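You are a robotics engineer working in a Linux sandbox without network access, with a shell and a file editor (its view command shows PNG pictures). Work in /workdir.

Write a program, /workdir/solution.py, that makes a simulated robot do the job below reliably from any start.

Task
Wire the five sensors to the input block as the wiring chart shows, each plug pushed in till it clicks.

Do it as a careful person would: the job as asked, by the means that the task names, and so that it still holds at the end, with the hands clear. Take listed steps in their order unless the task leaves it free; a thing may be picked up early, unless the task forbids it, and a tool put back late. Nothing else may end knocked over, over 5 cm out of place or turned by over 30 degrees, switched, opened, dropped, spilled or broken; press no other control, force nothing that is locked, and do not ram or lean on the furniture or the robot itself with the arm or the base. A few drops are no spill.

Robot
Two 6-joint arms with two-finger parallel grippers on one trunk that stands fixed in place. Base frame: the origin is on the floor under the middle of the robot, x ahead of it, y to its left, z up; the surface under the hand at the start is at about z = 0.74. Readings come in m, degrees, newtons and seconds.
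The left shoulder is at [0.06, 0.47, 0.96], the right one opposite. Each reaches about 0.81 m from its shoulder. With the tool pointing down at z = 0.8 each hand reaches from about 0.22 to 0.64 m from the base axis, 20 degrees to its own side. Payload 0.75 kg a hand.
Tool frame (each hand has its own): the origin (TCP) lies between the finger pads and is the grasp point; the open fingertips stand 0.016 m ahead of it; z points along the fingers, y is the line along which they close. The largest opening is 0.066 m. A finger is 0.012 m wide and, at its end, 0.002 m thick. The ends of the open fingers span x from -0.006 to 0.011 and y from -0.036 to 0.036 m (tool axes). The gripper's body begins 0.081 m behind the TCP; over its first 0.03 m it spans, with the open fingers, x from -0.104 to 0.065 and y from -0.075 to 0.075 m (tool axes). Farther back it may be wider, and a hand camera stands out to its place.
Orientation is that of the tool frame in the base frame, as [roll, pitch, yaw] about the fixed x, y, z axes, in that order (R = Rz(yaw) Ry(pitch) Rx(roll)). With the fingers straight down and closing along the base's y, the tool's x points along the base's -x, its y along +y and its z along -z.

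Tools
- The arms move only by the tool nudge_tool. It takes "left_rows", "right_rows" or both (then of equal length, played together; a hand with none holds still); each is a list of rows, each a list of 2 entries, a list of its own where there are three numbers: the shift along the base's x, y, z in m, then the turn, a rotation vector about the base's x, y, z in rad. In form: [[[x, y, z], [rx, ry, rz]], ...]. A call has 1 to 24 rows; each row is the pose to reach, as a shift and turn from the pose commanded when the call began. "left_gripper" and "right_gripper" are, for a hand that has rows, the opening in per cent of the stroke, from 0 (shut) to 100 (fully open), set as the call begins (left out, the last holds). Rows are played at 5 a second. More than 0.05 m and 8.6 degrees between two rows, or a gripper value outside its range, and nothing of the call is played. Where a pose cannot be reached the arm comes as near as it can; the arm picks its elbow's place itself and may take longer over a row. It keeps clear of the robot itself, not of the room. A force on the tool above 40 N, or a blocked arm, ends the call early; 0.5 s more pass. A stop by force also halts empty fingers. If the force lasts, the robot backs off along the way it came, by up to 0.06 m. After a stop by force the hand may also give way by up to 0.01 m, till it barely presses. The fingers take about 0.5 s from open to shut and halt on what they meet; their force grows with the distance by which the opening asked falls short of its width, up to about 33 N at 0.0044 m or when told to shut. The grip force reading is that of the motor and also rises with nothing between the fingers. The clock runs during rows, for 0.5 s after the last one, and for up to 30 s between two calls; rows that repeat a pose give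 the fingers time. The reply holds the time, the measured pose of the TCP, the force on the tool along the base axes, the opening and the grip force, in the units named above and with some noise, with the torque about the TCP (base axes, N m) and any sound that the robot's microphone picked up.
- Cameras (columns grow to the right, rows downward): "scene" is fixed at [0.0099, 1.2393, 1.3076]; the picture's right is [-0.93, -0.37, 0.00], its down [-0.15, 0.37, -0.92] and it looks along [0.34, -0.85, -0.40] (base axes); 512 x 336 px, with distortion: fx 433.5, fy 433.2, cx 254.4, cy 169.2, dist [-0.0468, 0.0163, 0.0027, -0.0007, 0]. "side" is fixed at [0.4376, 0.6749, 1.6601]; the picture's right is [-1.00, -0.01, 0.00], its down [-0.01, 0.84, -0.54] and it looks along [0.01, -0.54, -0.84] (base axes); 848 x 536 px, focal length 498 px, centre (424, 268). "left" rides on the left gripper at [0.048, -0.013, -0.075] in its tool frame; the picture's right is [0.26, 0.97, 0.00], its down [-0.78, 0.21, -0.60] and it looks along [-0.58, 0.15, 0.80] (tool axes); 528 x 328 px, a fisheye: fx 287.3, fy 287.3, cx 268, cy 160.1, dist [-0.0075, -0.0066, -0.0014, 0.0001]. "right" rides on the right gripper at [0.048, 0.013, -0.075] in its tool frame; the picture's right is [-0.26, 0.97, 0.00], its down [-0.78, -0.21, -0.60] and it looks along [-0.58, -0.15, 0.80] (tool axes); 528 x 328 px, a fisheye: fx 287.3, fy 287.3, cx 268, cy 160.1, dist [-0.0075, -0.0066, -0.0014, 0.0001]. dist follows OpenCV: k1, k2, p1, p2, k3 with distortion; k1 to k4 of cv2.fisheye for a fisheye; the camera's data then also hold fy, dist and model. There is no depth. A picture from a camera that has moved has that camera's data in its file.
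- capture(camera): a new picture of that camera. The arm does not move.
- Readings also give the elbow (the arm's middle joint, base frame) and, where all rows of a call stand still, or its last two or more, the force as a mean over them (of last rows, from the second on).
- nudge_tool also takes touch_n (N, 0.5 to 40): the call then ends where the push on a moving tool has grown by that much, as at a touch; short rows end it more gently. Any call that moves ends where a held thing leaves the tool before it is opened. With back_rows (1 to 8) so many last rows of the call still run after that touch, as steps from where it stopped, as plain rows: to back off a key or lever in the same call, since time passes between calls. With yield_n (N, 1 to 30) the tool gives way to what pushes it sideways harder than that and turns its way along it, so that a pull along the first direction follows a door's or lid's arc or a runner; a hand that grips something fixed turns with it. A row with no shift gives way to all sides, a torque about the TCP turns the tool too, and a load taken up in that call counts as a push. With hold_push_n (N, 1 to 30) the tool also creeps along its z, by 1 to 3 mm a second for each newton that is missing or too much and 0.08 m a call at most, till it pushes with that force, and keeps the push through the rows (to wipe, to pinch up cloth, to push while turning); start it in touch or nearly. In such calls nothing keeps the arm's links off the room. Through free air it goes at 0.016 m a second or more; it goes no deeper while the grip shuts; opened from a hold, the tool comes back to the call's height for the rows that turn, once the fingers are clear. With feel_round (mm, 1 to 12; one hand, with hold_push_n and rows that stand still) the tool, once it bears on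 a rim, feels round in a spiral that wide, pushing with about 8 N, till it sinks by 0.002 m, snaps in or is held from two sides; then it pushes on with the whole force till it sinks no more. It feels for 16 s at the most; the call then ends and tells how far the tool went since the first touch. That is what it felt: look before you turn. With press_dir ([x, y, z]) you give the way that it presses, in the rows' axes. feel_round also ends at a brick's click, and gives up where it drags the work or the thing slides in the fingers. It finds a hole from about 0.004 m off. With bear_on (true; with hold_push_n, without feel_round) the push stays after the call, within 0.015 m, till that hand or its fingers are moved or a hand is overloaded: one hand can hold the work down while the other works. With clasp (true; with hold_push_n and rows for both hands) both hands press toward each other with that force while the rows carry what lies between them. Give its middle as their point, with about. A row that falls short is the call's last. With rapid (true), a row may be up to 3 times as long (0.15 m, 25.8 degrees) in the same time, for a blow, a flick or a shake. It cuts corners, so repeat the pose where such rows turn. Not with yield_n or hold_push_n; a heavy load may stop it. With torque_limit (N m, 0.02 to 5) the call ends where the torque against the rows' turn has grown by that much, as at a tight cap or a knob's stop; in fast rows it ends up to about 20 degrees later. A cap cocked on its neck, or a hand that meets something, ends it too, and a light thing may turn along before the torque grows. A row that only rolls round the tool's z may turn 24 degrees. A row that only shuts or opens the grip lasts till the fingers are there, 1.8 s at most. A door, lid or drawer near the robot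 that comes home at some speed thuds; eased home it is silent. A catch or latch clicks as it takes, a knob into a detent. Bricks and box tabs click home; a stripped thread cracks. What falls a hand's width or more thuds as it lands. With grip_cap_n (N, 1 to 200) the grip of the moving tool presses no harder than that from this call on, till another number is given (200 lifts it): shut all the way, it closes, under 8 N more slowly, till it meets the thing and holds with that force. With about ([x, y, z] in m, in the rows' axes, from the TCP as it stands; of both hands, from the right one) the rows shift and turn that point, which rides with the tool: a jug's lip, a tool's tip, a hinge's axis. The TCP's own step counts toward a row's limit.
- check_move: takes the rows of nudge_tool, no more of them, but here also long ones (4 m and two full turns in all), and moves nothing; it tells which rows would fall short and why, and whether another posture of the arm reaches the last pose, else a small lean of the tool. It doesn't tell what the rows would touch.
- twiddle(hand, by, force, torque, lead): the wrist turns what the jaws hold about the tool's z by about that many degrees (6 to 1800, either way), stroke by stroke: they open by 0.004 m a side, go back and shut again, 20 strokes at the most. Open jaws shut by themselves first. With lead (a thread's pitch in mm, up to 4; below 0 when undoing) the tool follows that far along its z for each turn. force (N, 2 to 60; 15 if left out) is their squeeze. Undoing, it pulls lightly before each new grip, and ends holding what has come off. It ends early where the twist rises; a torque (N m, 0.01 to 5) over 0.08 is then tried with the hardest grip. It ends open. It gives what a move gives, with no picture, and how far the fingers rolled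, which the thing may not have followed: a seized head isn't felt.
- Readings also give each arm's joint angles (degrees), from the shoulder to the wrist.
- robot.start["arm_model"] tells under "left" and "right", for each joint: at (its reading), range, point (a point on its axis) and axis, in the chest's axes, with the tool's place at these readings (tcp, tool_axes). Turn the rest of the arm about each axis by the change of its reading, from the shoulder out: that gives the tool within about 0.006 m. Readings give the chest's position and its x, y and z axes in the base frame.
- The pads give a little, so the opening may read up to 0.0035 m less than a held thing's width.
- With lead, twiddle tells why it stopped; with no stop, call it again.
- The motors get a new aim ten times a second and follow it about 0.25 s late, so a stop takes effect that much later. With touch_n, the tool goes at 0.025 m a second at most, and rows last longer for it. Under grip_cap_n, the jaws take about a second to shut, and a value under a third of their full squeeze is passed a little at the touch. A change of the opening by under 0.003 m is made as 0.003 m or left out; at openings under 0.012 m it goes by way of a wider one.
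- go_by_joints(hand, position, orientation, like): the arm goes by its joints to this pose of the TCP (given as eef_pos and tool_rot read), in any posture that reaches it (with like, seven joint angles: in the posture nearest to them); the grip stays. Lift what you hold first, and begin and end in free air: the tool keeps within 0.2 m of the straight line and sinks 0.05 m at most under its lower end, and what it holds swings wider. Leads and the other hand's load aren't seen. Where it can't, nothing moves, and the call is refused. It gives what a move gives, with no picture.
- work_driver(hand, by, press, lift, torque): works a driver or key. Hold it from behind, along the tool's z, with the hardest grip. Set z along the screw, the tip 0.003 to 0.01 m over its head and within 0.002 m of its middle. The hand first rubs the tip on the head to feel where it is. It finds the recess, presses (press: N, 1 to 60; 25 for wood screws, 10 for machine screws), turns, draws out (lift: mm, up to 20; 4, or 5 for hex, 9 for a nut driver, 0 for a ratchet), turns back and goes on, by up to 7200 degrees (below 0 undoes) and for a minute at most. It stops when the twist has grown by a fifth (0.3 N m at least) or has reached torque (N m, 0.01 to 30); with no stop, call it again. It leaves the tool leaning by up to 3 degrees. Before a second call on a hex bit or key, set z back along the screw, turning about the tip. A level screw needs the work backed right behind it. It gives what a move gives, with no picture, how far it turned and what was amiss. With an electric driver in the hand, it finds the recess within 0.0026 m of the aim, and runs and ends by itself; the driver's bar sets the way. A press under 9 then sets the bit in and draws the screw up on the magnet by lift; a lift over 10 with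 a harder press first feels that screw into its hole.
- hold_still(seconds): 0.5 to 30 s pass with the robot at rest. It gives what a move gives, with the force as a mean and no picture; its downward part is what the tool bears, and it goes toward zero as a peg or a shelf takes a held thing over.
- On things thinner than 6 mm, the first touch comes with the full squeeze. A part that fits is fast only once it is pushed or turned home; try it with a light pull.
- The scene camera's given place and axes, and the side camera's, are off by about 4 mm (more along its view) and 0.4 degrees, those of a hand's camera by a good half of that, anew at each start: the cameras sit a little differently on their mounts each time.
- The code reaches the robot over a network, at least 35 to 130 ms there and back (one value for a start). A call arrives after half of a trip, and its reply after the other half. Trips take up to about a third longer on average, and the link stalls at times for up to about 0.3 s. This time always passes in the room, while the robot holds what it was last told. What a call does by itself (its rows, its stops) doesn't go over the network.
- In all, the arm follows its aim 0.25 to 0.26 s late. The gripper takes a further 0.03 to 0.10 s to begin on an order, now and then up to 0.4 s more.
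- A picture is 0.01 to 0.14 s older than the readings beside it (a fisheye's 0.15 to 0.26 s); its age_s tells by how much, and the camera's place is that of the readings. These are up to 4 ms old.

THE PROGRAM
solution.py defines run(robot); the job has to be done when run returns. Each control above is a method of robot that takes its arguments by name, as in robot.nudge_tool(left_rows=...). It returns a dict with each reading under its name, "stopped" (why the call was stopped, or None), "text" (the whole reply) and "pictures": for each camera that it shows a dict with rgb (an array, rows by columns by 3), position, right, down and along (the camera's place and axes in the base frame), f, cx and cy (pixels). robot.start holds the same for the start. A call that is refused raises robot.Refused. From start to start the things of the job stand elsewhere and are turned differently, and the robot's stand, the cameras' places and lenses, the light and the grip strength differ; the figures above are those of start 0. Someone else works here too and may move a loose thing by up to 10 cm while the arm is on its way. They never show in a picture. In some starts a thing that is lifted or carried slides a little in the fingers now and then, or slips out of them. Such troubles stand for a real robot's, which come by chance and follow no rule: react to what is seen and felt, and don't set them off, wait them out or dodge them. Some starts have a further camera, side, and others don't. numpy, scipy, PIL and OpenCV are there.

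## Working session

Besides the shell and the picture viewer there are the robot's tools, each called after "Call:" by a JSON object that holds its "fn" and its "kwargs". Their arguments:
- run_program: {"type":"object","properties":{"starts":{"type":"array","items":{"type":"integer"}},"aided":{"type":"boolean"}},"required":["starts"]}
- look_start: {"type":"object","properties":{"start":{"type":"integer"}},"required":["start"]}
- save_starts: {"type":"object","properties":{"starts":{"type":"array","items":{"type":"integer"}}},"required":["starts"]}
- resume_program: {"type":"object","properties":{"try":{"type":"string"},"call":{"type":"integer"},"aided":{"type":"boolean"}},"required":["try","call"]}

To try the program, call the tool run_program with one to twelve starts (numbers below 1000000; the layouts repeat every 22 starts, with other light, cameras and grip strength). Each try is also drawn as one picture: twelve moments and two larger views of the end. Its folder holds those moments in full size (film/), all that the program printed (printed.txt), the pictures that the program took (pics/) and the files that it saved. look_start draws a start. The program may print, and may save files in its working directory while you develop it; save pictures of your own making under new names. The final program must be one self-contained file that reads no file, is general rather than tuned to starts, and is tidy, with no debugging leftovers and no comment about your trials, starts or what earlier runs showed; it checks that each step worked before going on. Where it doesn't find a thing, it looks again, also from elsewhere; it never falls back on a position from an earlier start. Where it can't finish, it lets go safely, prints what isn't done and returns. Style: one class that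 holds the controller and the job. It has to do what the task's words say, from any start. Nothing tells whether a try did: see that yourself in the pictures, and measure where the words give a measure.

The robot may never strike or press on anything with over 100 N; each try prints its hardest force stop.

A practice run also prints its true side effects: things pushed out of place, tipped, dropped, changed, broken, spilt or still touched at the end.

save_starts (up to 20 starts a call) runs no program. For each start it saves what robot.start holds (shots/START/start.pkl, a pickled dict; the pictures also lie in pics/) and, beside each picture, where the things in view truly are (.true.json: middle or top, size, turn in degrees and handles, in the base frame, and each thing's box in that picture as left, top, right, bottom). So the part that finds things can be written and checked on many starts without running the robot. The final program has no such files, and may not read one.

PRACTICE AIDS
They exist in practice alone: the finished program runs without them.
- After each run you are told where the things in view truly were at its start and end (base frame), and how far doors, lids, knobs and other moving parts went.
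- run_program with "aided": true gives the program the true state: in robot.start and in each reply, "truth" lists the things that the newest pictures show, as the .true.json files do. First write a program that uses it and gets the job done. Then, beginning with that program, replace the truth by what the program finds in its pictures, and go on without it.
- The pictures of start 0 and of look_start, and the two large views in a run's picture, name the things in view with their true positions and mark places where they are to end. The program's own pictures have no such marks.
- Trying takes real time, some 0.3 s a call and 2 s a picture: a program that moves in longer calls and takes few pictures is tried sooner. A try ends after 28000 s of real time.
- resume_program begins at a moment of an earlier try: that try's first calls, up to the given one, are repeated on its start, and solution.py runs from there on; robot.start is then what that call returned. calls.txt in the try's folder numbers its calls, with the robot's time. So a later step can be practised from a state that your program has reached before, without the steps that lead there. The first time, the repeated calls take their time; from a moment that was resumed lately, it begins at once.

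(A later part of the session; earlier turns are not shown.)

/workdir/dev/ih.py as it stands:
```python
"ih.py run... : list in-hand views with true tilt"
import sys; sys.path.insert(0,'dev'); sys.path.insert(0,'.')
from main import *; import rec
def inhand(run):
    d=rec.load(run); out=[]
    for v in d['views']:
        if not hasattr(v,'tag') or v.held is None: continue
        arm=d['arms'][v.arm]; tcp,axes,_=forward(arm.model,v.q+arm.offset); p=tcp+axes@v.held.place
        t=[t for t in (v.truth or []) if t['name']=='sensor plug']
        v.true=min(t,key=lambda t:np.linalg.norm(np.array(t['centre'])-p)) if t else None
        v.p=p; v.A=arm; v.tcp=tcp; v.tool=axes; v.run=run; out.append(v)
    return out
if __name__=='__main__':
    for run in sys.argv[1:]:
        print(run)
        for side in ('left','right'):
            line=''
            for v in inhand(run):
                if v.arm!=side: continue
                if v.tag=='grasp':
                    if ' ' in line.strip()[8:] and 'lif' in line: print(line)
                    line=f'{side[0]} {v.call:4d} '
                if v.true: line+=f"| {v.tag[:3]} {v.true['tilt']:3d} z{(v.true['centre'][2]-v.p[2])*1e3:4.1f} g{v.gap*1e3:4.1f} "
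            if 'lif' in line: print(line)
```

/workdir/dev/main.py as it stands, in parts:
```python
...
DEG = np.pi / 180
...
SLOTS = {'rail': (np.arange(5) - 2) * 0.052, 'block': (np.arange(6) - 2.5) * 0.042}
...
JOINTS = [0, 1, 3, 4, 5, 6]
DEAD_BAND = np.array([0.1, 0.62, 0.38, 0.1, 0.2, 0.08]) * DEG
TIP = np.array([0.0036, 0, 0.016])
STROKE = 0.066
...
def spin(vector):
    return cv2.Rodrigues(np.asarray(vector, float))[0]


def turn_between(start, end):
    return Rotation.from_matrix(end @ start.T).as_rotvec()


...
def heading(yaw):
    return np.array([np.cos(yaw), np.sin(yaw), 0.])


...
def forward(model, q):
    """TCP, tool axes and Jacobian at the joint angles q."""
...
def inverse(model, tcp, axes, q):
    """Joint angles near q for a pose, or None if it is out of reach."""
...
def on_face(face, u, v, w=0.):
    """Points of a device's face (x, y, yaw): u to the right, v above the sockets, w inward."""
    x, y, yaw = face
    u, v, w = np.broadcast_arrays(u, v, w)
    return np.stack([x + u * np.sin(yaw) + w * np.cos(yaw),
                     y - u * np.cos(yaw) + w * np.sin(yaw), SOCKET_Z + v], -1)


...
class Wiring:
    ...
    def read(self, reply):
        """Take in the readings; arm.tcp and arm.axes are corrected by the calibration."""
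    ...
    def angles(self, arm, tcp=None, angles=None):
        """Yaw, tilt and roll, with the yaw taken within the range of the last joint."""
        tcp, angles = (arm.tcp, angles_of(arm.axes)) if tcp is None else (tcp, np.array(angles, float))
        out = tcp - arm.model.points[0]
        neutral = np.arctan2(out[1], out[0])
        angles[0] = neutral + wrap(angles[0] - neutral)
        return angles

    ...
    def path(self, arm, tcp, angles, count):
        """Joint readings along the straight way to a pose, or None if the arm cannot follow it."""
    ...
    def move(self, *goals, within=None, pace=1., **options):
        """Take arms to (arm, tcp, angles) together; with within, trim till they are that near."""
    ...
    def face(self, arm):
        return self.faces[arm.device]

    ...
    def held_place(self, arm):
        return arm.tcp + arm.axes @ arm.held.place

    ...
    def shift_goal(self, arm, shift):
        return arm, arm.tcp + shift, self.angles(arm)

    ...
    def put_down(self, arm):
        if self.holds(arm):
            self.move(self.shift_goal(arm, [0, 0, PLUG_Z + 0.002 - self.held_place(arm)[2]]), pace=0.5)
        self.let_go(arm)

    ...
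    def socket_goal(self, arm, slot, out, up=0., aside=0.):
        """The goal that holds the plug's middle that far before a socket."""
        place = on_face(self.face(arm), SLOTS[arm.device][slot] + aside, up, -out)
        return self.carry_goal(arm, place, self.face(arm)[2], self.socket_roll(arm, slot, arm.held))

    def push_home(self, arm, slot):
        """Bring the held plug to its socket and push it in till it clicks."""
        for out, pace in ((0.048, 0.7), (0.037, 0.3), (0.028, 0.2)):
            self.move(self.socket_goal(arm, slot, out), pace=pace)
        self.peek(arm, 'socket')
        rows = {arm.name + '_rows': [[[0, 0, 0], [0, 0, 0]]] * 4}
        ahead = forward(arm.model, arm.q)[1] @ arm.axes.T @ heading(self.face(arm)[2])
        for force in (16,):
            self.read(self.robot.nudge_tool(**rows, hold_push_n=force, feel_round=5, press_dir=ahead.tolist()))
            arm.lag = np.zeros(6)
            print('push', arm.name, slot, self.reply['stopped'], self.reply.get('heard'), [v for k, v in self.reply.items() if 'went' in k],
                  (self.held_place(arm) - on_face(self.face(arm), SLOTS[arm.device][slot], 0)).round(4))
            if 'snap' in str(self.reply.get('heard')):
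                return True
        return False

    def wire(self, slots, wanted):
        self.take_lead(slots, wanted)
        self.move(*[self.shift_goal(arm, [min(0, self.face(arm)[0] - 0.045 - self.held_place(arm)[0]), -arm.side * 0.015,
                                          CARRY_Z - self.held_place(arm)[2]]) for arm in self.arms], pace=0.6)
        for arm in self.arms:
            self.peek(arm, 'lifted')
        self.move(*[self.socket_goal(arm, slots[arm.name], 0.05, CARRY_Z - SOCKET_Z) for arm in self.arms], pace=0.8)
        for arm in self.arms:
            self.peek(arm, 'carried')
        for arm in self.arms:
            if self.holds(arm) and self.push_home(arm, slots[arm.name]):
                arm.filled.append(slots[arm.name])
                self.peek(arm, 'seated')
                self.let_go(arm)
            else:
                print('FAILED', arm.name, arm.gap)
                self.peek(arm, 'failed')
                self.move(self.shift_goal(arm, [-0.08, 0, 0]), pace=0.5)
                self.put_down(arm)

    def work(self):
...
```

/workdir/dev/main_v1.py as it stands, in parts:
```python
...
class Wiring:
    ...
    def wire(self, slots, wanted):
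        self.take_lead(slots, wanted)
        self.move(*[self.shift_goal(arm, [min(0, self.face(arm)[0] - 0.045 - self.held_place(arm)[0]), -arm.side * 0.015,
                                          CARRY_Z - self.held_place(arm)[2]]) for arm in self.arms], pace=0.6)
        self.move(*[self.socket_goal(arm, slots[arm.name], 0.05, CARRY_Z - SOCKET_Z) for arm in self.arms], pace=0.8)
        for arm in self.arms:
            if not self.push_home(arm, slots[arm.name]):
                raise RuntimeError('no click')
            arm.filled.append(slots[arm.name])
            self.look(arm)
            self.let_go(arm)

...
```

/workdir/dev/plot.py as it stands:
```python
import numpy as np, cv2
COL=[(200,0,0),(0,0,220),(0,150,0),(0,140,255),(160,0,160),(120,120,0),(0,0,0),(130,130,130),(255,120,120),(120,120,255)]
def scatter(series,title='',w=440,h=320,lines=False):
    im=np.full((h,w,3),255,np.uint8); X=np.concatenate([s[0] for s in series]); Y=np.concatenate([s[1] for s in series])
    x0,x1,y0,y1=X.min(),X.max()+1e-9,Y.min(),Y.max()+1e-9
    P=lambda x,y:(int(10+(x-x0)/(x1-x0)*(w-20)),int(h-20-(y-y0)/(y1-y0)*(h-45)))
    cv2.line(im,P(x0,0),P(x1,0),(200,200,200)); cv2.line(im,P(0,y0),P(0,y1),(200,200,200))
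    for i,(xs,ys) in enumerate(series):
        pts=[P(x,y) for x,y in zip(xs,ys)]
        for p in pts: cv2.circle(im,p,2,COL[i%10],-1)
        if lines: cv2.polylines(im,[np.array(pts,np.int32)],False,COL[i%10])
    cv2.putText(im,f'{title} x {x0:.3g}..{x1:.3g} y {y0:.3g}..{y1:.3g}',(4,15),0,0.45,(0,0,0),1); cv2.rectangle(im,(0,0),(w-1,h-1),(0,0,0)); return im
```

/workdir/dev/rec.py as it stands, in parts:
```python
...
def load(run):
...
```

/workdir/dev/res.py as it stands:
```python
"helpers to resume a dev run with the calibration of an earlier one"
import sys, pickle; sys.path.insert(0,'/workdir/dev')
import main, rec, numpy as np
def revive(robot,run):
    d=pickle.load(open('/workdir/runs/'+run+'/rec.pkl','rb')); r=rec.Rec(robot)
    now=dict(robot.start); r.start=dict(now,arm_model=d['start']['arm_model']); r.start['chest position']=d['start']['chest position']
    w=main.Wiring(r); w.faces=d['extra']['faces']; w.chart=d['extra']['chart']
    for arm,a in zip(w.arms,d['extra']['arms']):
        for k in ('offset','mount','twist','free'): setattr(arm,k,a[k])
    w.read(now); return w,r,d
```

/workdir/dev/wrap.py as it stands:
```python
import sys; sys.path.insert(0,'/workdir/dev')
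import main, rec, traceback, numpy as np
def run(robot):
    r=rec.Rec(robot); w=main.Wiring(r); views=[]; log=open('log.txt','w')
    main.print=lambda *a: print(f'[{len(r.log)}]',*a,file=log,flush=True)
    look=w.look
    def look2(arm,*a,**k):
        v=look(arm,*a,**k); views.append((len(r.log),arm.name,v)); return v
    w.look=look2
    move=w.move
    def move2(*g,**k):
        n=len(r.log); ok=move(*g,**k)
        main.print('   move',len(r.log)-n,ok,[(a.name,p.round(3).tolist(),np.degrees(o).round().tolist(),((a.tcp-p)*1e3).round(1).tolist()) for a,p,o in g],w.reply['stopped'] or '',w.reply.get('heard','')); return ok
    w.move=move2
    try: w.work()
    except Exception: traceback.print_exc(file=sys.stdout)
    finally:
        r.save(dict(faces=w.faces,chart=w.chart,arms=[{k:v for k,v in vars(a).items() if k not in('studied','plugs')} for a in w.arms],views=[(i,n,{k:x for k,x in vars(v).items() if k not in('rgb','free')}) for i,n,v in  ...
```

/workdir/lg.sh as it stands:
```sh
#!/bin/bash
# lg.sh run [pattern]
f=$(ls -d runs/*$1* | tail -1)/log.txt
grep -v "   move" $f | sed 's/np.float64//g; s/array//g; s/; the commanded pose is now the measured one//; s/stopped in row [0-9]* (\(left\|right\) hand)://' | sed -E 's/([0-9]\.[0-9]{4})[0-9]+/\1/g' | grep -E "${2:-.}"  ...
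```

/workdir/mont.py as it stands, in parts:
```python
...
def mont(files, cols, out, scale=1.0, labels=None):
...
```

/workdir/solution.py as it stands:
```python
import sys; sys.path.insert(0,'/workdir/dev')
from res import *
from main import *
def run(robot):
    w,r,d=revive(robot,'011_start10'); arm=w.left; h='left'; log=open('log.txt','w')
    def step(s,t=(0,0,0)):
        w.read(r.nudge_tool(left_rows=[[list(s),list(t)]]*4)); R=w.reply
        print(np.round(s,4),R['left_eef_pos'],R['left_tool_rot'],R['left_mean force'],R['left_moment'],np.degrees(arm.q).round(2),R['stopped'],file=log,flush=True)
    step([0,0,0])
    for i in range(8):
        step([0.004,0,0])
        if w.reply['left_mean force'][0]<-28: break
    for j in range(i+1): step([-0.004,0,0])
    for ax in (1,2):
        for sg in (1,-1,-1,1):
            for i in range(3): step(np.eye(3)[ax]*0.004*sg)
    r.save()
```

```bash
cd /workdir; cat > /tmp/a.py <<'E'
import sys,pickle; sys.path.insert(0,'dev'); sys.path.insert(0,'.')
from main import *; import rec
from plot import scatter; from mont import mont
d0=rec.load('011_start10'); d=pickle.load(open('runs/012_start10/rec.pkl','rb'))
h='left';arm=d0['arms'][h]; r=d['start']
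cmd=np.array(r[h+'_eef_pos']),Rotation.from_euler('xyz',r[h+'_tool_rot'],degrees=True).as_matrix()
L=[];T=[]
for i,(n,k,r) in enumerate(d['log']):
    p=np.array(r[h+'_eef_pos']); R=Rotation.from_euler('xyz',r[h+'_tool_rot'],degrees=True).as_matrix()
    s,t=k[h+'_rows'][-1]; cmd=(cmd[0]+s,spin(t)@cmd[1])
    q0=np.radians(r[h+'_joint angles'])[JOINTS]; q=inverse(arm.model,p,R,q0); qc=inverse(arm.model,*cmd,q0)
    J=forward(arm.model,q)[2]
    L.append(np.degrees(qc-q)); T.append(-J.T@np.r_[r[h+'_mean force'],r[h+'_moment']])
    print(i+1,L[-1].round(2),T[-1].round(2),np.degrees(q-q0).round(2))
L=np.array(L);T=np.array(T)
print([round(np.polyfit(L[:,j],T[:,j],1)[0]/DEG) for j in range(6)])
mont([scatter([(L[:,j],T[:,j])],str(j),lines=True) for j in range(6)],3,'v/a.png')
E
python /tmp/a.py
```

```text
1 [-0.    0.01  0.   -0.   -0.01  0.  ] [-0.05  0.83  0.52 -0.05  0.08 -0.04] [-0.07  0.01 -0.07 -0.02  0.08  0.01]
2 [-0.14  0.4  -0.65 -0.03 -0.16 -0.03] [-0.14 -0.87 -3.85 -0.14 -2.06 -0.03] [-0.08 -0.01 -0.06  0.06  0.   -0.08]
3 [-0.28  0.65 -1.13  0.04 -0.47 -0.12] [-0.25  0.61 -5.09 -0.14 -3.34 -0.  ] [-0.08 -0.   -0.04  0.05  0.   -0.09]
4 [-0.41  0.82 -1.58  0.04 -0.82  0.06] [-0.34  1.34 -6.25 -0.21 -4.11  0.04] [-0.   -0.01 -0.06  0.1   0.04 -0.07]
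5 [-0.5   1.01 -1.89  0.04 -1.41  1.06] [-0.44  2.15 -8.5  -0.09 -5.06  0.29] [-0.05 -0.02 -0.13  0.04  0.13 -0.07]
6 [-0.34  0.44 -0.82 -0.02 -1.9   1.38] [-0.46  4.17 -4.41 -0.05 -3.85  0.27] [-0.07 -0.03 -0.01  0.05  0.02 -0.19]
7 [-0.25  0.15 -0.34  0.01 -1.48  0.75] [-0.64  4.36 -1.32 -0.08 -2.14  0.11] [-0.02 -0.01 -0.03 -0.03  0.01  0.04]
8 [-0.1  -0.06 -0.02 -0.09 -0.95  0.37] [-0.2   3.08  0.81 -0.04 -0.61 -0.01] [-0.02  0.04  0.01  0.02 -0.   -0.07]
9 [ 0.04 -0.24  0.25 -0.06 -0.31  0.38] [-0.14  2.14  2.37 -0.04  0.7   0.  ] [-0.   -0.04 -0.02  0.03 -0.02  0.03]
10 [-0.45 -0.39  0.54 -0.02 -0.46  0.07] [-0.8   1.92  2.39 -0.12  0.84  0.04] [-0.02  0.05 -0.11  0.06  0.07 -0.11]
11 [-0.88 -0.43  0.59 -0.06 -0.26  0.07] [-1.27  1.94  2.82 -0.25  1.11  0.06] [-0.    0.03  0.04 -0.02 -0.    0.04]
12 [-1.32 -0.5   0.71 -0.15 -0.18  0.1 ] [-1.7   1.1   3.4  -0.32  1.73  0.13] [ 0.02  0.04 -0.09  0.05  0.07 -0.05]
13 [-0.81 -0.32  0.4  -0.22 -0.03  0.65] [-1.39 -0.18  1.59 -0.29  1.05  0.11] [ 0.03  0.02 -0.06  0.04  0.07  0.05]
14 [-0.3  -0.16  0.11 -0.37  0.14  0.86] [-0.74 -1.07  0.14 -0.27  0.49  0.04] [-0.07  0.02 -0.07  0.12  0.06 -0.1 ]
15 [ 0.08  0.01 -0.23 -0.16  0.37  0.58] [-0.09 -1.48 -1.24 -0.12 -0.24  0.02] [-0.05  0.01 -0.04  0.03  0.    0.03]
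16 [ 0.46  0.21 -0.6   0.01  0.5   0.33] [ 0.44 -2.13 -2.41  0.04 -0.79  0.01] [-0.02 -0.02  0.12 -0.01 -0.06  0.03]
17 [ 0.9   0.27 -0.69  0.05  0.31  0.34] [ 1.05 -2.05 -3.28  0.16 -1.37 -0.05] [-0.06  0.    0.07 -0.02 -0.1  -0.05]
18 [ 1.27  0.34 -0.81  0.28  0.2   0.15] [ 1.57 -1.21 -3.74  0.33 -1.94 -0.04] [ 0.07 -0.09  0.06 -0.11 -0.    0.08]
19 [ 0.79  0.1  -0.36  0.29 -0.13 -0.33] [ 1.27 -0.76 -2.07  0.25 -1.05 -0.08] [ 0.05 -0.03 -0.06 -0.05  0.05  0.02]
20 [ 0.3  -0.07 -0.05  0.34 -0.3  -0.74] [ 0.68  0.03 -0.76  0.25 -0.48  0.01] [ 0.04 -0.04 -0.04 -0.04  0.04  0.09]
21 [-0.07 -0.22  0.21  0.17 -0.36 -0.39] [-0.09  1.7   1.27  0.09  0.15  0.02] [ 0.01 -0.06  0.02  0.    0.03 -0.1 ]
22 [-0.07 -0.66  0.08  0.19  0.22 -0.33] [-0.18 -0.29  1.18  0.05  0.92  0.05] [ 0.01  0.01  0.05  0.02  0.02 -0.11]
23 [-0.07 -1.07 -0.09  0.2   0.81 -0.16] [ 0.02 -2.74  0.81  0.07  1.46  0.06] [ 0.01 -0.04  0.1   0.05 -0.09 -0.03]
24 [-0.03 -1.52  0.    0.21  0.96  0.16] [-0.09 -4.14  0.45  0.1   1.68  0.13] [-0.03 -0.05 -0.02  0.07 -0.05 -0.1 ]
25 [-0.04 -1.04  0.14  0.19  0.34  0.09] [ 0.02 -3.71 -0.42  0.06  0.98  0.07] [-0.03  0.02 -0.03  0.06 -0.02  0.01]
26 [-0.03 -0.61  0.31  0.15 -0.25  0.15] [-0.   -1.48  0.85  0.09  0.84  0.05] [-0.04  0.06 -0.08  0.06  0.09 -0.1 ]
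27 [-0.03 -0.12  0.26  0.13 -0.49 -0.11] [ 0.09  1.99  1.14  0.1  -0.02 -0.  ] [-0.03  0.05 -0.03  0.05 -0.04 -0.08]
28 [-0.06  0.39  0.06  0.15 -0.5  -0.35] [ 0.01  3.42  1.21  0.03 -0.38 -0.05] [-0.    0.01 -0.04 -0.01 -0.01  0.01]
29 [-0.01  0.88  0.03  0.02 -0.82 -0.19] [ 0.07  5.13  1.34 -0.01 -0.87 -0.07] [-0.05  0.01 -0.03  0.08  0.05  0.  ]
30 [-0.04  1.33  0.04  0.04 -1.19 -0.21] [ 0.04  6.76  0.73  0.02 -1.79 -0.03] [-0.03  0.05 -0.06  0.02  0.06  0.07]
31 [-0.02  0.86 -0.07  0.06 -0.6  -0.13] [-0.1   5.37  0.45 -0.03 -1.38 -0.03] [-0.04  0.03 -0.02  0.04  0.03 -0.05]
32 [-0.04  0.41 -0.2   0.1  -0.03 -0.21] [ 0.13  3.25  0.79  0.06 -0.42  0.  ] [-0.02 -0.01  0.02  0.03  0.03  0.07]
33 [-0.04 -0.05 -0.25  0.09  0.38 -0.22] [-0.   -0.11 -0.46 -0.01 -0.14  0.02] [-0.03 -0.03 -0.02  0.09 -0.01  0.02]
[77, 162, 264, 50, 98, 7]
```

View /workdir/v/a.png

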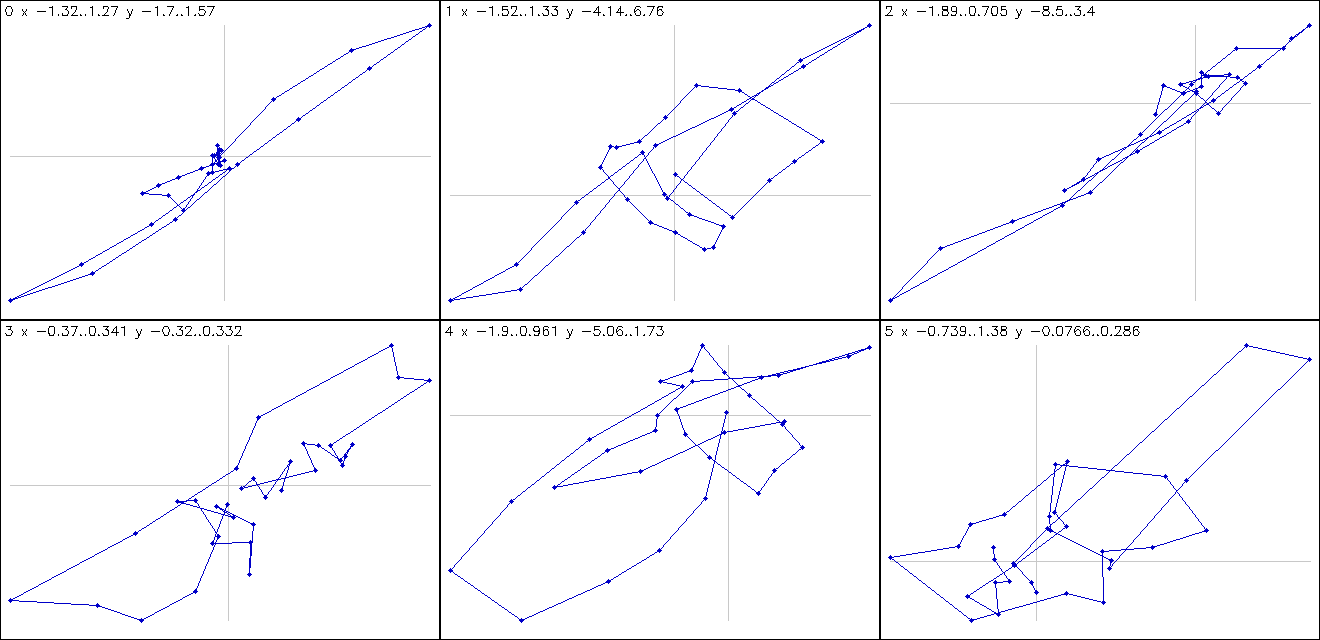

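```bash
cd /workdir; cp dev/wrap.py solution.py; python - <<'E'
s=open('dev/main.py').read()
s=s.replace("TIP = np.array([0.0036","STIFFNESS = np.array([75., 200., 260., 50., 113., 12.])\nTIP = np.array([0.0036")
a=s.index("        rows = {arm.name + '_rows': [[[0, 0, 0], [0, 0, 0]]] * 4}"); b=s.index("    def wire(self")
s=s[:a]+'''        ahead, mouth = heading(self.face(arm)[2]), on_face(self.face(arm), SLOTS[arm.device][slot], 0)
        clicked = False
        for force in (0, 5, 10, 14, 18, 22, 26, 30):
            out = np.clip((mouth - self.held_place(arm)) @ ahead - 0.0015, 0.012, 0.022)
            way = self.path(*self.socket_goal(arm, slot, out), 1)
            jacobian = forward(arm.model, way[0] + arm.offset)[2]
            sense = np.clip(np.linalg.solve(jacobian, np.r_[ahead, 0, 0, 0]) / 0.5, -1, 1)
            self.aim(arm, way[0] + sense * DEAD_BAND + jacobian[:3].T @ ahead * force / STIFFNESS, 3)
            print('push', arm.name, slot, force, (self.reply['stopped'] or '')[30:60], self.reply.get('heard'),
                  ((self.held_place(arm) - mouth) * 1e3).round(1), np.degrees(self.angles(arm) - self.socket_goal(arm, slot, out)[2]).round(1),
                  np.round(self.reply[arm.name + '_mean force']), self.reply[arm.name + '_moment'])
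            clicked = 'snap' in str(self.reply.get('heard'))
            if clicked or self.reply['stopped']:
                break
        self.aim(arm, arm.q, 2)
        return clicked

    def aim(self, arm, target, count):
        """Lead the joints' aim evenly to a target, however far the arm stays behind it."""
        start = arm.q + arm.lag
        origin, axes, _ = forward(arm.model, start)
        poses = [forward(arm.model, start + min(step / count, 1) * (target - start)) for step in range(1, count + 3)]
        rows = [[(tcp - origin).tolist(), turn_between(axes, turned).tolist()] for tcp, turned, _ in poses]
        self.read(self.robot.nudge_tool(**{arm.name + '_rows': rows}))
        arm.lag = np.zeros(6) if self.reply['stopped'] else target - arm.q

'''+s[b:]
s=s.replace("""                self.move(self.shift_goal(arm, [-0.08, 0, 0]), pace=0.5)
                self.put_down(arm)
""","""                raise RuntimeError('no click')
""")
open('dev/main.py','w').write(s)
E
```

```text
(no output)
```

Call:
{"fn": "run_program", "kwargs": {"starts": [2,4,7,8], "aided": true}}

```text
start 2: the program ran to its end; ended at 209 s after 156 calls; force stops 0; side effects: sw lead3 b is still touched; picture: runs/013_start2/film.png
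truly, at the start (base frame, m): sensor lead middle [0.313, 0.132, 0.743]; sensor plug middle [0.298, 0.466, 0.747], turned 1.0 degrees; sensor plug middle [0.352, -0.198, 0.747], turned -162.0 degrees; sensor lead middle [0.345, 0.188, 0.743]; sensor plug middle [0.334, 0.522, 0.747], turned -177.0 degrees; sensor plug middle [0.357, -0.147, 0.747], turned -178.0 degrees; sensor lead middle [0.287, -0.01, 0.743]; sensor plug middle [0.278, 0.324, 0.746], turned -3.0 degrees; sensor plug middle [0.294, -0.344, 0.746], turned -179.0 degrees; sensor lead middle [0.391, 0.132, 0.743]; sensor plug middle [0.377, 0.466, 0.747], turned 2.0 degrees; sensor plug middle [0.404, -0.203, 0.747], turned -177.0 degrees; sensor lead middle [0.377, -0.001, 0.743]; sensor plug middle [0.358, 0.333, 0.747], turned -176.0 degrees; sensor plug middle [0.397, -0.336, 0.747], turned -176.0 degrees; wiring chart middle [0.728, 0.125, 0.873], turned -78.0 degrees
truly, at the end (base frame, m): sensor lead middle [0.308, 0.132, 0.743]; sensor plug middle [0.298, 0.466, 0.747], turned 1.0 degrees; sensor plug middle [0.351, -0.198, 0.747], turned -163.0 degrees; sensor lead middle [0.342, 0.188, 0.743]; sensor plug middle [0.334, 0.522, 0.747], turned 2.0 degrees; sensor plug middle [0.35, -0.147, 0.747], turned -177.0 degrees; sensor lead middle [0.284, -0.01, 0.743]; sensor plug middle [0.278, 0.325, 0.746], turned -2.0 degrees; sensor plug middle [0.294, -0.344, 0.746], turned -179.0 degrees; sensor lead middle [0.388, 0.197, 0.757]; sensor plug middle [0.5, 0.449, 0.789], turned -14.0 degrees; sensor plug middle [0.5, -0.042, 0.79], turned -99.0 degrees; sensor lead middle [0.351, 0.16, 0.759]; sensor plug middle [0.499, 0.345, 0.79], turned -76.0 degrees; sensor plug middle [0.499,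 0.0, 0.789], turned -95.0 degrees; wiring chart middle [0.728, 0.125, 0.873], turned -78.0 degrees
Traceback (most recent call last):
  File "solution.py", line 15, in run
    try: w.work()
         ~~~~~~^^
  File "/workdir/dev/main.py", line 980, in work
    self.wire({'left': sensor, 'right': inputs[sensor]}, len(SENSORS) - done)
    ~~~~~~~~~^^^^^^^^^^^^^^^^^^^^^^^^^^^^^^^^^^^^^^^^^^^^^^^^^^^^^^^^^^^^^^^^
  File "/workdir/dev/main.py", line 966, in wire
    if self.holds(arm) and self.push_home(arm, slots[arm.name]):
                           ~~~~~~~~~~~~~~^^^^^^^^^^^^^^^^^^^^^^
  File "/workdir/dev/main.py", line 940, in push_home
    np.round(self.reply[arm.name + '_mean force']), self.reply[arm.name + '_moment'])
             ~~~~~~~~~~^^^^^^^^^^^^^^^^^^^^^^^^^^
KeyError: 'right_mean force'

start 4: the program ran to its end; ended at 192 s after 150 calls; force stops 0; side effects: sw lead3 a is still touched; sw lead3 b is still touched; picture: runs/013_start4/film.png
truly, at the start (base frame, m): sensor lead middle [0.298, 0.085, 0.743]; sensor plug middle [0.299, 0.42, 0.747], turned 0.0 degrees; sensor plug middle [0.297, -0.249, 0.747], turned -179.0 degrees; sensor lead middle [0.343, 0.125, 0.743]; sensor plug middle [0.334, 0.46, 0.747], turned -178.0 degrees; sensor plug middle [0.354, -0.21, 0.747], turned -178.0 degrees; sensor lead middle [0.461, -0.032, 0.743]; sensor plug middle [0.476, 0.302, 0.747], turned 180.0 degrees; sensor plug middle [0.444, -0.367, 0.747], turned 177.0 degrees; sensor lead middle [0.397, 0.101, 0.744]; sensor plug middle [0.407, 0.43, 0.746], turned 2.0 degrees; sensor plug middle [0.436, -0.226, 0.748], turned -161.0 degrees; sensor lead middle [0.417, 0.035, 0.743]; sensor plug middle [0.442, 0.368, 0.746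], turned 176.0 degrees; sensor plug middle [0.396, -0.295, 0.746], turned -16.0 degrees
truly, at the end (base frame, m): sensor lead middle [0.298, 0.085, 0.743]; sensor plug middle [0.299, 0.42, 0.747], turned 0.0 degrees; sensor plug middle [0.297, -0.249, 0.747], turned -179.0 degrees; sensor lead middle [0.343, 0.125, 0.743]; sensor plug middle [0.334, 0.46, 0.747], turned -178.0 degrees; sensor plug middle [0.354, -0.21, 0.747], turned -178.0 degrees; sensor lead middle [0.41, 0.158, 0.759]; sensor plug middle [0.499, 0.296, 0.79], turned 86.0 degrees; sensor plug middle [0.5, -0.05, 0.79], turned -112.0 degrees; sensor lead middle [0.383, 0.135, 0.763]; sensor plug middle [0.49, 0.398, 0.788], turned -103.0 degrees; sensor plug middle [0.468, -0.092, 0.815], turned -85.0 degrees; sensor lead middle [0.392, 0.07, 0.747]; sensor plug middle [0.451, 0.393, 0.747], turned 166.0 degrees; sensor plug middle [0.388, -0.255, 0.746], turned 3.0 degrees; wiring chart middle [0.708, 0.178, 0.873], turned -81.0 degrees
Traceback (most recent call last):
  File "solution.py", line 15, in run
    try: w.work()
         ~~~~~~^^
  File "/workdir/dev/main.py", line 980, in work
    self.wire({'left': sensor, 'right': inputs[sensor]}, len(SENSORS) - done)
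    ~~~~~~~~~^^^^^^^^^^^^^^^^^^^^^^^^^^^^^^^^^^^^^^^^^^^^^^^^^^^^^^^^^^^^^^^^
  File "/workdir/dev/main.py", line 973, in wire
    raise RuntimeError('no click')
RuntimeError: no click

start 7: the program ran to its end; ended at 533 s after 383 calls; force stops 1, the hardest at 50 N; side effects: none; picture: runs/013_start7/film.png
truly, at the start (base frame, m): sensor lead middle [0.305, 0.037, 0.743]; sensor plug middle [0.312, 0.371, 0.747], turned -1.0 degrees; sensor plug middle [0.298, -0.298, 0.747], turned 180.0 degrees; sensor lead middle [0.345, 0.169, 0.743]; sensor plug middle [0.35, 0.504, 0.747], turned 180.0 degrees; sensor plug middle [0.342, -0.166, 0.747], turned 179.0 degrees; sensor lead middle [0.487, 0.015, 0.743]; sensor plug middle [0.476, 0.347, 0.747], turned 2.0 degrees; sensor plug middle [0.478, -0.318, 0.747], turned -180.0 degrees; sensor lead middle [0.467, 0.163, 0.743]; sensor plug middle [0.465, 0.498, 0.747], turned -1.0 degrees; sensor plug middle [0.472, -0.171, 0.747], turned -178.0 degrees; sensor lead middle [0.45, 0.096, 0.743]; sensor plug middle [0.441, 0.431, 0.747], turned -177.0 degrees; sensor plug middle [0.46, -0.238, 0.747], turned -178.0 degrees
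truly, at the end (base frame, m): sensor lead middle [0.388, 0.042, 0.76]; sensor plug middle [0.5, 0.293, 0.79], turned -90.0 degrees; sensor plug middle [0.499, -0.21, 0.79], turned -90.0 degrees; sensor lead middle [0.398, 0.135, 0.761]; sensor plug middle [0.498, 0.397, 0.791], turned -125.0 degrees; sensor plug middle [0.499, -0.126, 0.789], turned -162.0 degrees; sensor lead middle [0.477, 0.159, 0.757]; sensor plug middle [0.499, 0.344, 0.79], turned 92.0 degrees; sensor plug middle [0.5, 0.0, 0.79], turned -91.0 degrees; sensor lead middle [0.437, 0.117, 0.755]; sensor plug middle [0.499, 0.242, 0.79], turned 92.0 degrees; sensor plug middle [0.5, -0.084, 0.789], turned -146.0 degrees; sensor lead middle [0.388, 0.207, 0.756]; sensor plug middle [0.499, 0.449, 0.79], turned 86.0 degrees; sensor plug middle [0.5, -0.042, 0.789], turned -112.0 degrees

start 8: the program ran to its end; ended at 443 s after 344 calls; force stops 0; side effects: none; picture: runs/013_start8/film.png
truly, at the start (base frame, m): sensor lead middle [0.379, -0.041, 0.744]; sensor plug middle [0.367, 0.292, 0.746], turned 1.0 degrees; sensor plug middle [0.391, -0.374, 0.746], turned 176.0 degrees; sensor lead middle [0.383, 0.029, 0.745]; sensor plug middle [0.373, 0.363, 0.746], turned 1.0 degrees; sensor plug middle [0.433, -0.3, 0.746], turned -161.0 degrees; sensor lead middle [0.445, 0.021, 0.743]; sensor plug middle [0.417, 0.354, 0.746], turned 4.0 degrees; sensor plug middle [0.457, -0.31, 0.746], turned 172.0 degrees; sensor lead middle [0.457, 0.103, 0.744]; sensor plug middle [0.436, 0.436, 0.746], turned -177.0 degrees; sensor plug middle [0.494, -0.226, 0.746], turned 12.0 degrees; sensor lead middle [0.522, 0.036, 0.743]; sensor plug middle [0.518, 0.371, 0.747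], turned -178.0 degrees; sensor plug middle [0.529, -0.299, 0.747], turned -179.0 degrees
truly, at the end (base frame, m): sensor lead middle [0.436, -0.007, 0.761]; sensor plug middle [0.548, 0.243, 0.79], turned -87.0 degrees; sensor plug middle [0.55, -0.26, 0.79], turned -93.0 degrees; sensor lead middle [0.396, 0.015, 0.76]; sensor plug middle [0.55, 0.191, 0.79], turned -91.0 degrees; sensor plug middle [0.549, -0.134, 0.79], turned -87.0 degrees; sensor lead middle [0.444, 0.091, 0.762]; sensor plug middle [0.55, 0.347, 0.79], turned -90.0 degrees; sensor plug middle [0.55, -0.176, 0.79], turned -91.0 degrees; sensor lead middle [0.439, 0.149, 0.756]; sensor plug middle [0.548, 0.399, 0.79], turned 88.0 degrees; sensor plug middle [0.549, -0.091, 0.789], turned 95.0 degrees; sensor lead middle [0.484, 0.111, 0.758]; sensor plug middle [0.55, 0.295, 0.79], turned 89.0 degrees; sensor plug middle [0.549, -0.05, 0.789], turned -177.0 degrees
```

```bash
cd /workdir; for s in 2 4 7 8; do echo START $s; ./lg.sh 013_start$s "push|FAIL" 170 | sed 's/push //; s/None//; s/  */ /g' | awk '{k=$2 $3; if (k!=p && p!="") print last; last=$0; p=k} END {print last}'; done; ./lg.sh 013_start4 "push" 170 | tail -9;  ./lg.sh 013_start7 "push" 170 | head -16; python dev/ih.py 013_start{2,4,7,8}
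```

```text
START 2
[79] left 2 14 snap [-15.9 0.4 -0.1] [ 0.6 -0.2 -0.1] [-21. 4. -0.] [0.08, 0.19, -0.02]
[92] right 0 18 snap [-15.3 1. -1.7] [ 0.4 1. -0. ] [-21. -5. -2.] [0.02, 0.33, 0.08]
[141] left 0 18 snap [-16.7 0.7 0.1] [0.3 0.5 0.2] [-23. 0. -2.] [-0.01, 0.11, 0.03]
[155] right 1 22 [-19.2 1.2 -1.2] [ 0.3 0.3 -0.3] [-31. -10. -1.] [0.12, 0.35, -0.03]
START 4
[83] left 2 18 snap [-16.1 -0.2 1.5] [-0.6 -0.3 -0. ] [-28. 4. 0.] [-0.01, 0.07, -0.03]
[96] right 0 18 snap [-16.2 -1.4 -0.1] [ 0.5 0.5 -0.2] [-19. -2. 2.] [-0.08, 0.41, -0.09]
[148] left 0 30 [-20.6 -1.9 -0.7] [-0.6 -0.1 0. ] [-32. -1. -1.] [-0.08, 0.53, 0.1]
[149] FAILED left 0.0117
START 7
[99] left 2 18 snap [-13.4 -0.6 -0.1] [ 0. 0.6 -0.4] [-21. 1. -4.] [-0.18, 0.16, 0.03]
[112] right 0 18 snap [-14. 1.3 -0. ] [ 0.4 0.8 -0.3] [-27. -10. 1.] [0.05, 0.12, 0.04]
[160] left 0 14 snap [-13.9 -0.4 0.1] [-0.5 0.3 0.2] [-18. -0. -1.] [0.02, 0.03, 0.02]
[174] right 1 22 snap [-13.8 1. -0.4] [ 0.8 0.8 -0.1] [-26. -5. -2.] [-0.04, 0.43, 0.04]
[239] left 4 18 snap [-14.3 -0.4 1.2] [-0.8 0.2 0.3] [-24. 3. -1.] [-0.09, 0.01, 0.01]
[252] right 2 18 snap [-14.1 0.9 -0.5] [ 0.6 0.2 -0.4] [-30. -11. 2.] [0.05, -0.03, 0.07]
[303] left 1 26 snap [-11. -0.4 2.2] [-0.7 0.6 -0.3] [-32. 1. -1.] [-0.09, 0.28, 0.12]
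[315] right 3 14 snap [-13.7 0.4 -0.7] [ 0.8 0.5 -0.3] [-19. -6. -2.] [0.13, 0.03, 0.06]
[365] left 3 22 snap [-13.9 -0.4 0.2] [-0.3 0.3 0.1] [-28. 3. -1.] [-0.12, 0.11, 0.04]
[377] right 5 14 snap [-14.2 0.1 0.4] [ 0.1 0.6 -0. ] [-17. -3. -1.] [0.03, 0.29, -0.02]
START 8
[79] left 2 14 snap [-14.1 0.9 -0.7] [-0.2 0.3 0.2] [-20. 3. -1.] [0.0, 0.07, -0.06]
[92] right 0 18 snap [-15.4 -0.5 -0.5] [ 0.1 0.3 -0.3] [-29. -9. -0.] [0.17, 0.09, 0.03]
[140] left 0 14 snap [-16.2 0.9 0. ] [-0.2 0.1 0.1] [-20. 1. -2.] [0.04, 0.24, 0.0]
[153] right 1 18 snap [-15.4 -0.4 0.3] [ 0.1 0.2 -0.5] [-29. -10. 0.] [0.1, 0.11, -0.04]
[202] left 4 18 snap [-13.4 1.4 -0.8] [-0.3 0.3 0. ] [-22. 4. -2.] [0.16, 0.44, 0.04]
[214] right 2 14 snap [-16.3 -0.5 0.1] [ 0.3 0.2 -0.2] [-17. -3. -1.] [0.01, 0.43, -0.06]
[263] left 1 18 snap [-14.4 0.9 -0.2] [ 0.2 -0.2 0. ] [-26. 3. -0.] [0.1, 0.41, 0.07]
[276] right 3 18 snap [-14.2 -0.5 -0.2] [ 0.2 0.2 -0. ] [-29. -7. 1.] [0.09, 0.06, 0.05]
[324] left 3 14 snap [-15.5 1. -0.3] [-0.3 0.3 0.3] [-23. 5. -0.] [0.06, 0.08, -0.04]
[338] right 5 22 snap [-14.9 -0.2 0.1] [ 0.2 0.7 -0. ] [-26. -3. -2.] [-0.09, 0.37, 0.01]
[96] push right 0 18  snap [-16.2  -1.4  -0.1] [ 0.5  0.5 -0.2] [-19.  -2.   2.] [-0.08, 0.41, -0.09]
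[141] push left 0 0  None [-26.2  -1.8  -1.9] [-0.5 -1.   0.1] [-11.   0.   2.] [0.01, -0.23, -0.02]
[142] push left 0 5  None [-26.   -2.   -1.9] [-0.3 -1.2  0.1] [-11.  -0.   2.] [0.03, 0.33, -0.01]
[143] push left 0 10  None [-26.   -2.   -1.7] [-0.3 -1.4  0.1] [-17.  -1.  -1.] [-0.06, 0.25, 0.06]
[144] push left 0 14  None [-25.9  -2.   -1.8] [-0.2 -1.4  0.1] [-23.  -0.  -0.] [0.01, 0.0, -0.05]
[145] push left 0 18  None [-25.8  -2.1  -1.9] [-0.2 -1.3  0.1] [-25.  -1.   3.] [0.03, 0.27, -0.02]
[146] push left 0 22  None [-23.4  -2.1  -1.7] [-0.3 -0.7  0. ] [-27.  -1.   2.] [-0.01, 0.56, 0.05]
[147] push left 0 26  None [-23.1  -2.1  -1.7] [-0.3 -0.7  0. ] [-30.  -1.  -1.] [0.05, 0.3, -0.03]
[148] push left 0 30  None [-20.6  -1.9  -0.7] [-0.6 -0.1  0. ] [-32.  -1.  -1.] [-0.08, 0.53, 0.1]
[95] push left 2 0  None [-22.7   0.   -0.6] [ 0.2 -0.  -0.3] [-6.  1.  2.] [0.0, -0.15, -0.06]
[96] push left 2 5  None [-20.7  -0.1  -0.5] [ 0.3 -0.1 -0.2] [-12.   2.   1.] [-0.13, -0.05, 0.04]
[97] push left 2 10  None [-18.6  -0.5  -0.5] [ 0.1  0.2 -0.3] [-12.   0.  -1.] [0.06, 0.29, -0.03]
[98] push left 2 14  None [-17.5  -0.6  -0.6] [ 0.1  0.1 -0.3] [-23.   2.   1.] [-0.18, 0.2, 0.1]
[99] push left 2 18  snap [-13.4  -0.6  -0.1] [ 0.   0.6 -0.4] [-21.   1.  -4.] [-0.18, 0.16, 0.03]
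[108] push right 0 0  None [-23.5   0.8  -0.7] [-0.2 -0.2  0.1] [-9. -9.  1.] [0.15, -0.15, -0.05]
[109] push right 0 5  None [-22.2   0.5  -0.7] [ 0.3  0.4 -0.3] [-6. -1. -1.] [-0.06, 0.27, 0.11]
[110] push right 0 10  None [-19.7   0.6  -0.1] [ 0.6  0.6 -0.2] [-17.  -7.  -2.] [0.06, -0.08, 0.11]
[111] push right 0 14  None [-16.2   0.6  -0.3] [ 0.6  0.8 -0.4] [-19.  -7.  -1.] [0.03, 0.23, 0.07]
[112] push right 0 18  snap [-14.    1.3  -0. ] [ 0.4  0.8 -0.3] [-27. -10.   1.] [0.05, 0.12, 0.04]
[157] push left 0 0  None [-22.2  -0.5   0.1] [-0.5 -0.4  0. ] [-7. -0.  2.] [0.04, -0.19, 0.0]
[158] push left 0 5  None [-20.1  -0.2   0.2] [-0.5 -0.3 -0.1] [-11.  -0.   1.] [0.04, -0.11, -0.07]
[159] push left 0 10  None [-17.6  -0.3  -0. ] [-0.5 -0.2 -0.1] [-16.  -0.   1.] [0.04, 0.05, -0.03]
[160] push left 0 14  snap [-13.9  -0.4   0.1] [-0.5  0.3  0.2] [-18.  -0.  -1.] [0.02, 0.03, 0.02]
[169] push right 1 0  None [-23.3  -0.    0.2] [-0.1 -0.1  0.1] [-8. -9.  2.] [-0.14, 0.04, 0.01]
[170] push right 1 5  None [-22.1  -0.2   0.1] [0.4 0.1 0.1] [-10.  -5.  -0.] [0.0, 0.15, 0.02]
013_start2
l   65 | gra  90 z 1.3 g12.5 | lif  90 z 0.9 g12.5 | car  88 z 1.0 g12.5 | soc  90 z 0.6 g12.5 | sea  91 z 1.5 g12.5 
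l  126 | gra  90 z 0.9 g12.5 | lif  90 z 0.9 g12.5 | car  88 z 0.9 g12.5 | soc  90 z 1.1 g12.5 | sea  92 z 0.5 g12.5 
r   51 | gra  90 z 0.9 g12.5 | lif  90 z 0.6 g12.5 | car  89 z 2.2 g12.5 | soc  90 z 1.6 g12.5 | sea  92 z 1.8 g12.5 
r  112 | gra  90 z 0.9 g12.5 | lif  90 z 1.7 g12.5 | car  88 z 1.5 g12.5 | soc  91 z 2.2 g12.5 
013_start4
l   68 | gra  90 z-0.6 g11.7 | lif  91 z-0.5 g11.7 | car  88 z-0.6 g11.7 | soc  90 z-0.6 g11.7 | sea  91 z-1.1 g11.7 
l  130 | gra  90 z-1.0 g11.7 | lif  90 z-0.3 g11.7 | car  89 z-0.3 g11.7 | soc  90 z-1.2 g11.7 | fai  85 z-0.2 g11.7 
r   51 | gra  90 z 0.5 g12.6 | lif  90 z 0.5 g12.6 | car  88 z 1.3 g12.6 | soc  90 z 1.4 g12.6 | sea  91 z 1.2 g12.6 
r  116 | gra  88 z 0.6 g12.2 | lif  88 z 0.4 g12.1 | car  87 z 1.6 g12.1 
013_start7
l   84 | gra  90 z 0.3 g12.2 | lif  90 z 0.2 g12.2 | car  88 z 0.5 g12.2 | soc  90 z 0.5 g12.0 | sea  93 z 0.7 g12.0 
l  146 | gra  90 z 1.3 g12.6 | lif  90 z 1.2 g12.6 | car  88 z 1.0 g12.6 | soc  90 z 2.1 g12.6 | sea  89 z 1.3 g12.6 
l  224 | gra  90 z 1.2 g12.2 | lif  87 z 0.9 g12.2 | car  86 z 0.0 g12.0 | soc  88 z 0.5 g12.0 | sea  89 z 0.1 g12.0 
l  272 | gra  90 z 1.6 g12.6 | lif  90 z 1.4 g12.6 | car  89 z 1.5 g12.6 | soc  90 z 1.7 g12.6 | sea  86 z 0.2 g12.6 
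l  335 | gra  90 z 0.9 g12.6 | lif  90 z 0.7 g12.6 | car  89 z 0.8 g12.6 | soc  90 z 1.4 g12.6 | sea  90 z 1.0 g12.6 
r   51 | gra  90 z 0.8 g12.6 | lif  90 z 1.2 g12.6 | car  89 z 1.4 g12.6 | soc  90 z 1.3 g12.6 | sea  90 z 1.1 g12.6 
r  132 | gra  90 z 0.7 g12.6 | lif  90 z 0.6 g12.6 | car  88 z 0.4 g12.6 | soc  90 z 0.8 g12.6 | sea  92 z 0.6 g12.6 
r  194 | gra  90 z 0.8 g12.6 | lif  90 z 0.7 g12.6 | car  88 z 0.4 g12.6 | soc  90 z 0.8 g12.6 | sea  92 z 0.6 g12.6 
r  286 | gra  90 z 0.6 g12.6 | lif  90 z 0.1 g12.6 | car  88 z 0.4 g12.6 | soc  90 z 0.4 g12.6 | sea  93 z 1.0 g12.6 
r  349 | gra  90 z 0.7 g12.6 | lif  90 z 0.3 g12.6 | car  89 z 1.2 g12.6 | soc  91 z 0.6 g12.6 | sea  90 z 1.3 g12.4 
013_start8
l   65 | gra  90 z 1.9 g12.0 | lif  90 z 2.2 g12.0 | car  88 z 1.7 g12.0 | soc  90 z 1.6 g12.0 | sea  90 z 2.3 g12.0 
l  126 | gra  90 z 1.6 g11.8 | lif  90 z 1.0 g11.8 | car  88 z 2.1 g11.8 | soc  90 z 1.7 g11.8 | sea  90 z 1.6 g11.8 
l  187 | gra  90 z 1.8 g11.8 | lif  90 z 1.2 g11.8 | car  88 z 2.3 g11.8 | soc  90 z 1.7 g11.8 | sea  90 z 2.3 g11.8 
l  234 | gra  90 z 0.7 g11.8 | lif  90 z 1.5 g11.8 | car  88 z 1.1 g11.8 | soc  90 z 1.3 g11.8 | sea  90 z 1.7 g11.8 
l  310 | gra  90 z 1.4 g11.8 | lif  90 z 1.3 g11.8 | car  88 z 2.0 g11.8 | soc  90 z 1.3 g11.8 | sea  91 z 1.8 g11.8 
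r   51 | gra  90 z 1.3 g12.5 | lif  90 z 1.0 g12.3 | car  89 z 0.3 g12.3 | soc  90 z 0.3 g12.3 | sea  92 z 0.8 g12.0 
r  112 | gra  90 z 0.7 g11.8 | lif  91 z-0.9 g11.8 | car  88 z-0.4 g11.8 | soc  90 z-0.6 g11.8 | sea  92 z-0.2 g11.8 
r  173 | gra  90 z 1.1 g11.8 | lif  90 z 0.8 g11.8 | car  89 z 0.8 g11.8 | soc  90 z 0.7 g11.8 | sea  91 z 1.1 g11.8 
r  248 | gra  90 z 0.6 g12.0 | lif  90 z-0.3 g12.0 | car  88 z 0.5 g12.0 | soc  90 z 0.6 g12.0 | sea  91 z 1.4 g12.0 
r  296 | gra  90 z 0.8 g11.8 | lif  90 z 0.2 g11.8 | car  89 z 0.2 g11.8 | soc  90 z 0.9 g11.8 | sea  91 z 1.3 g11.8 
```

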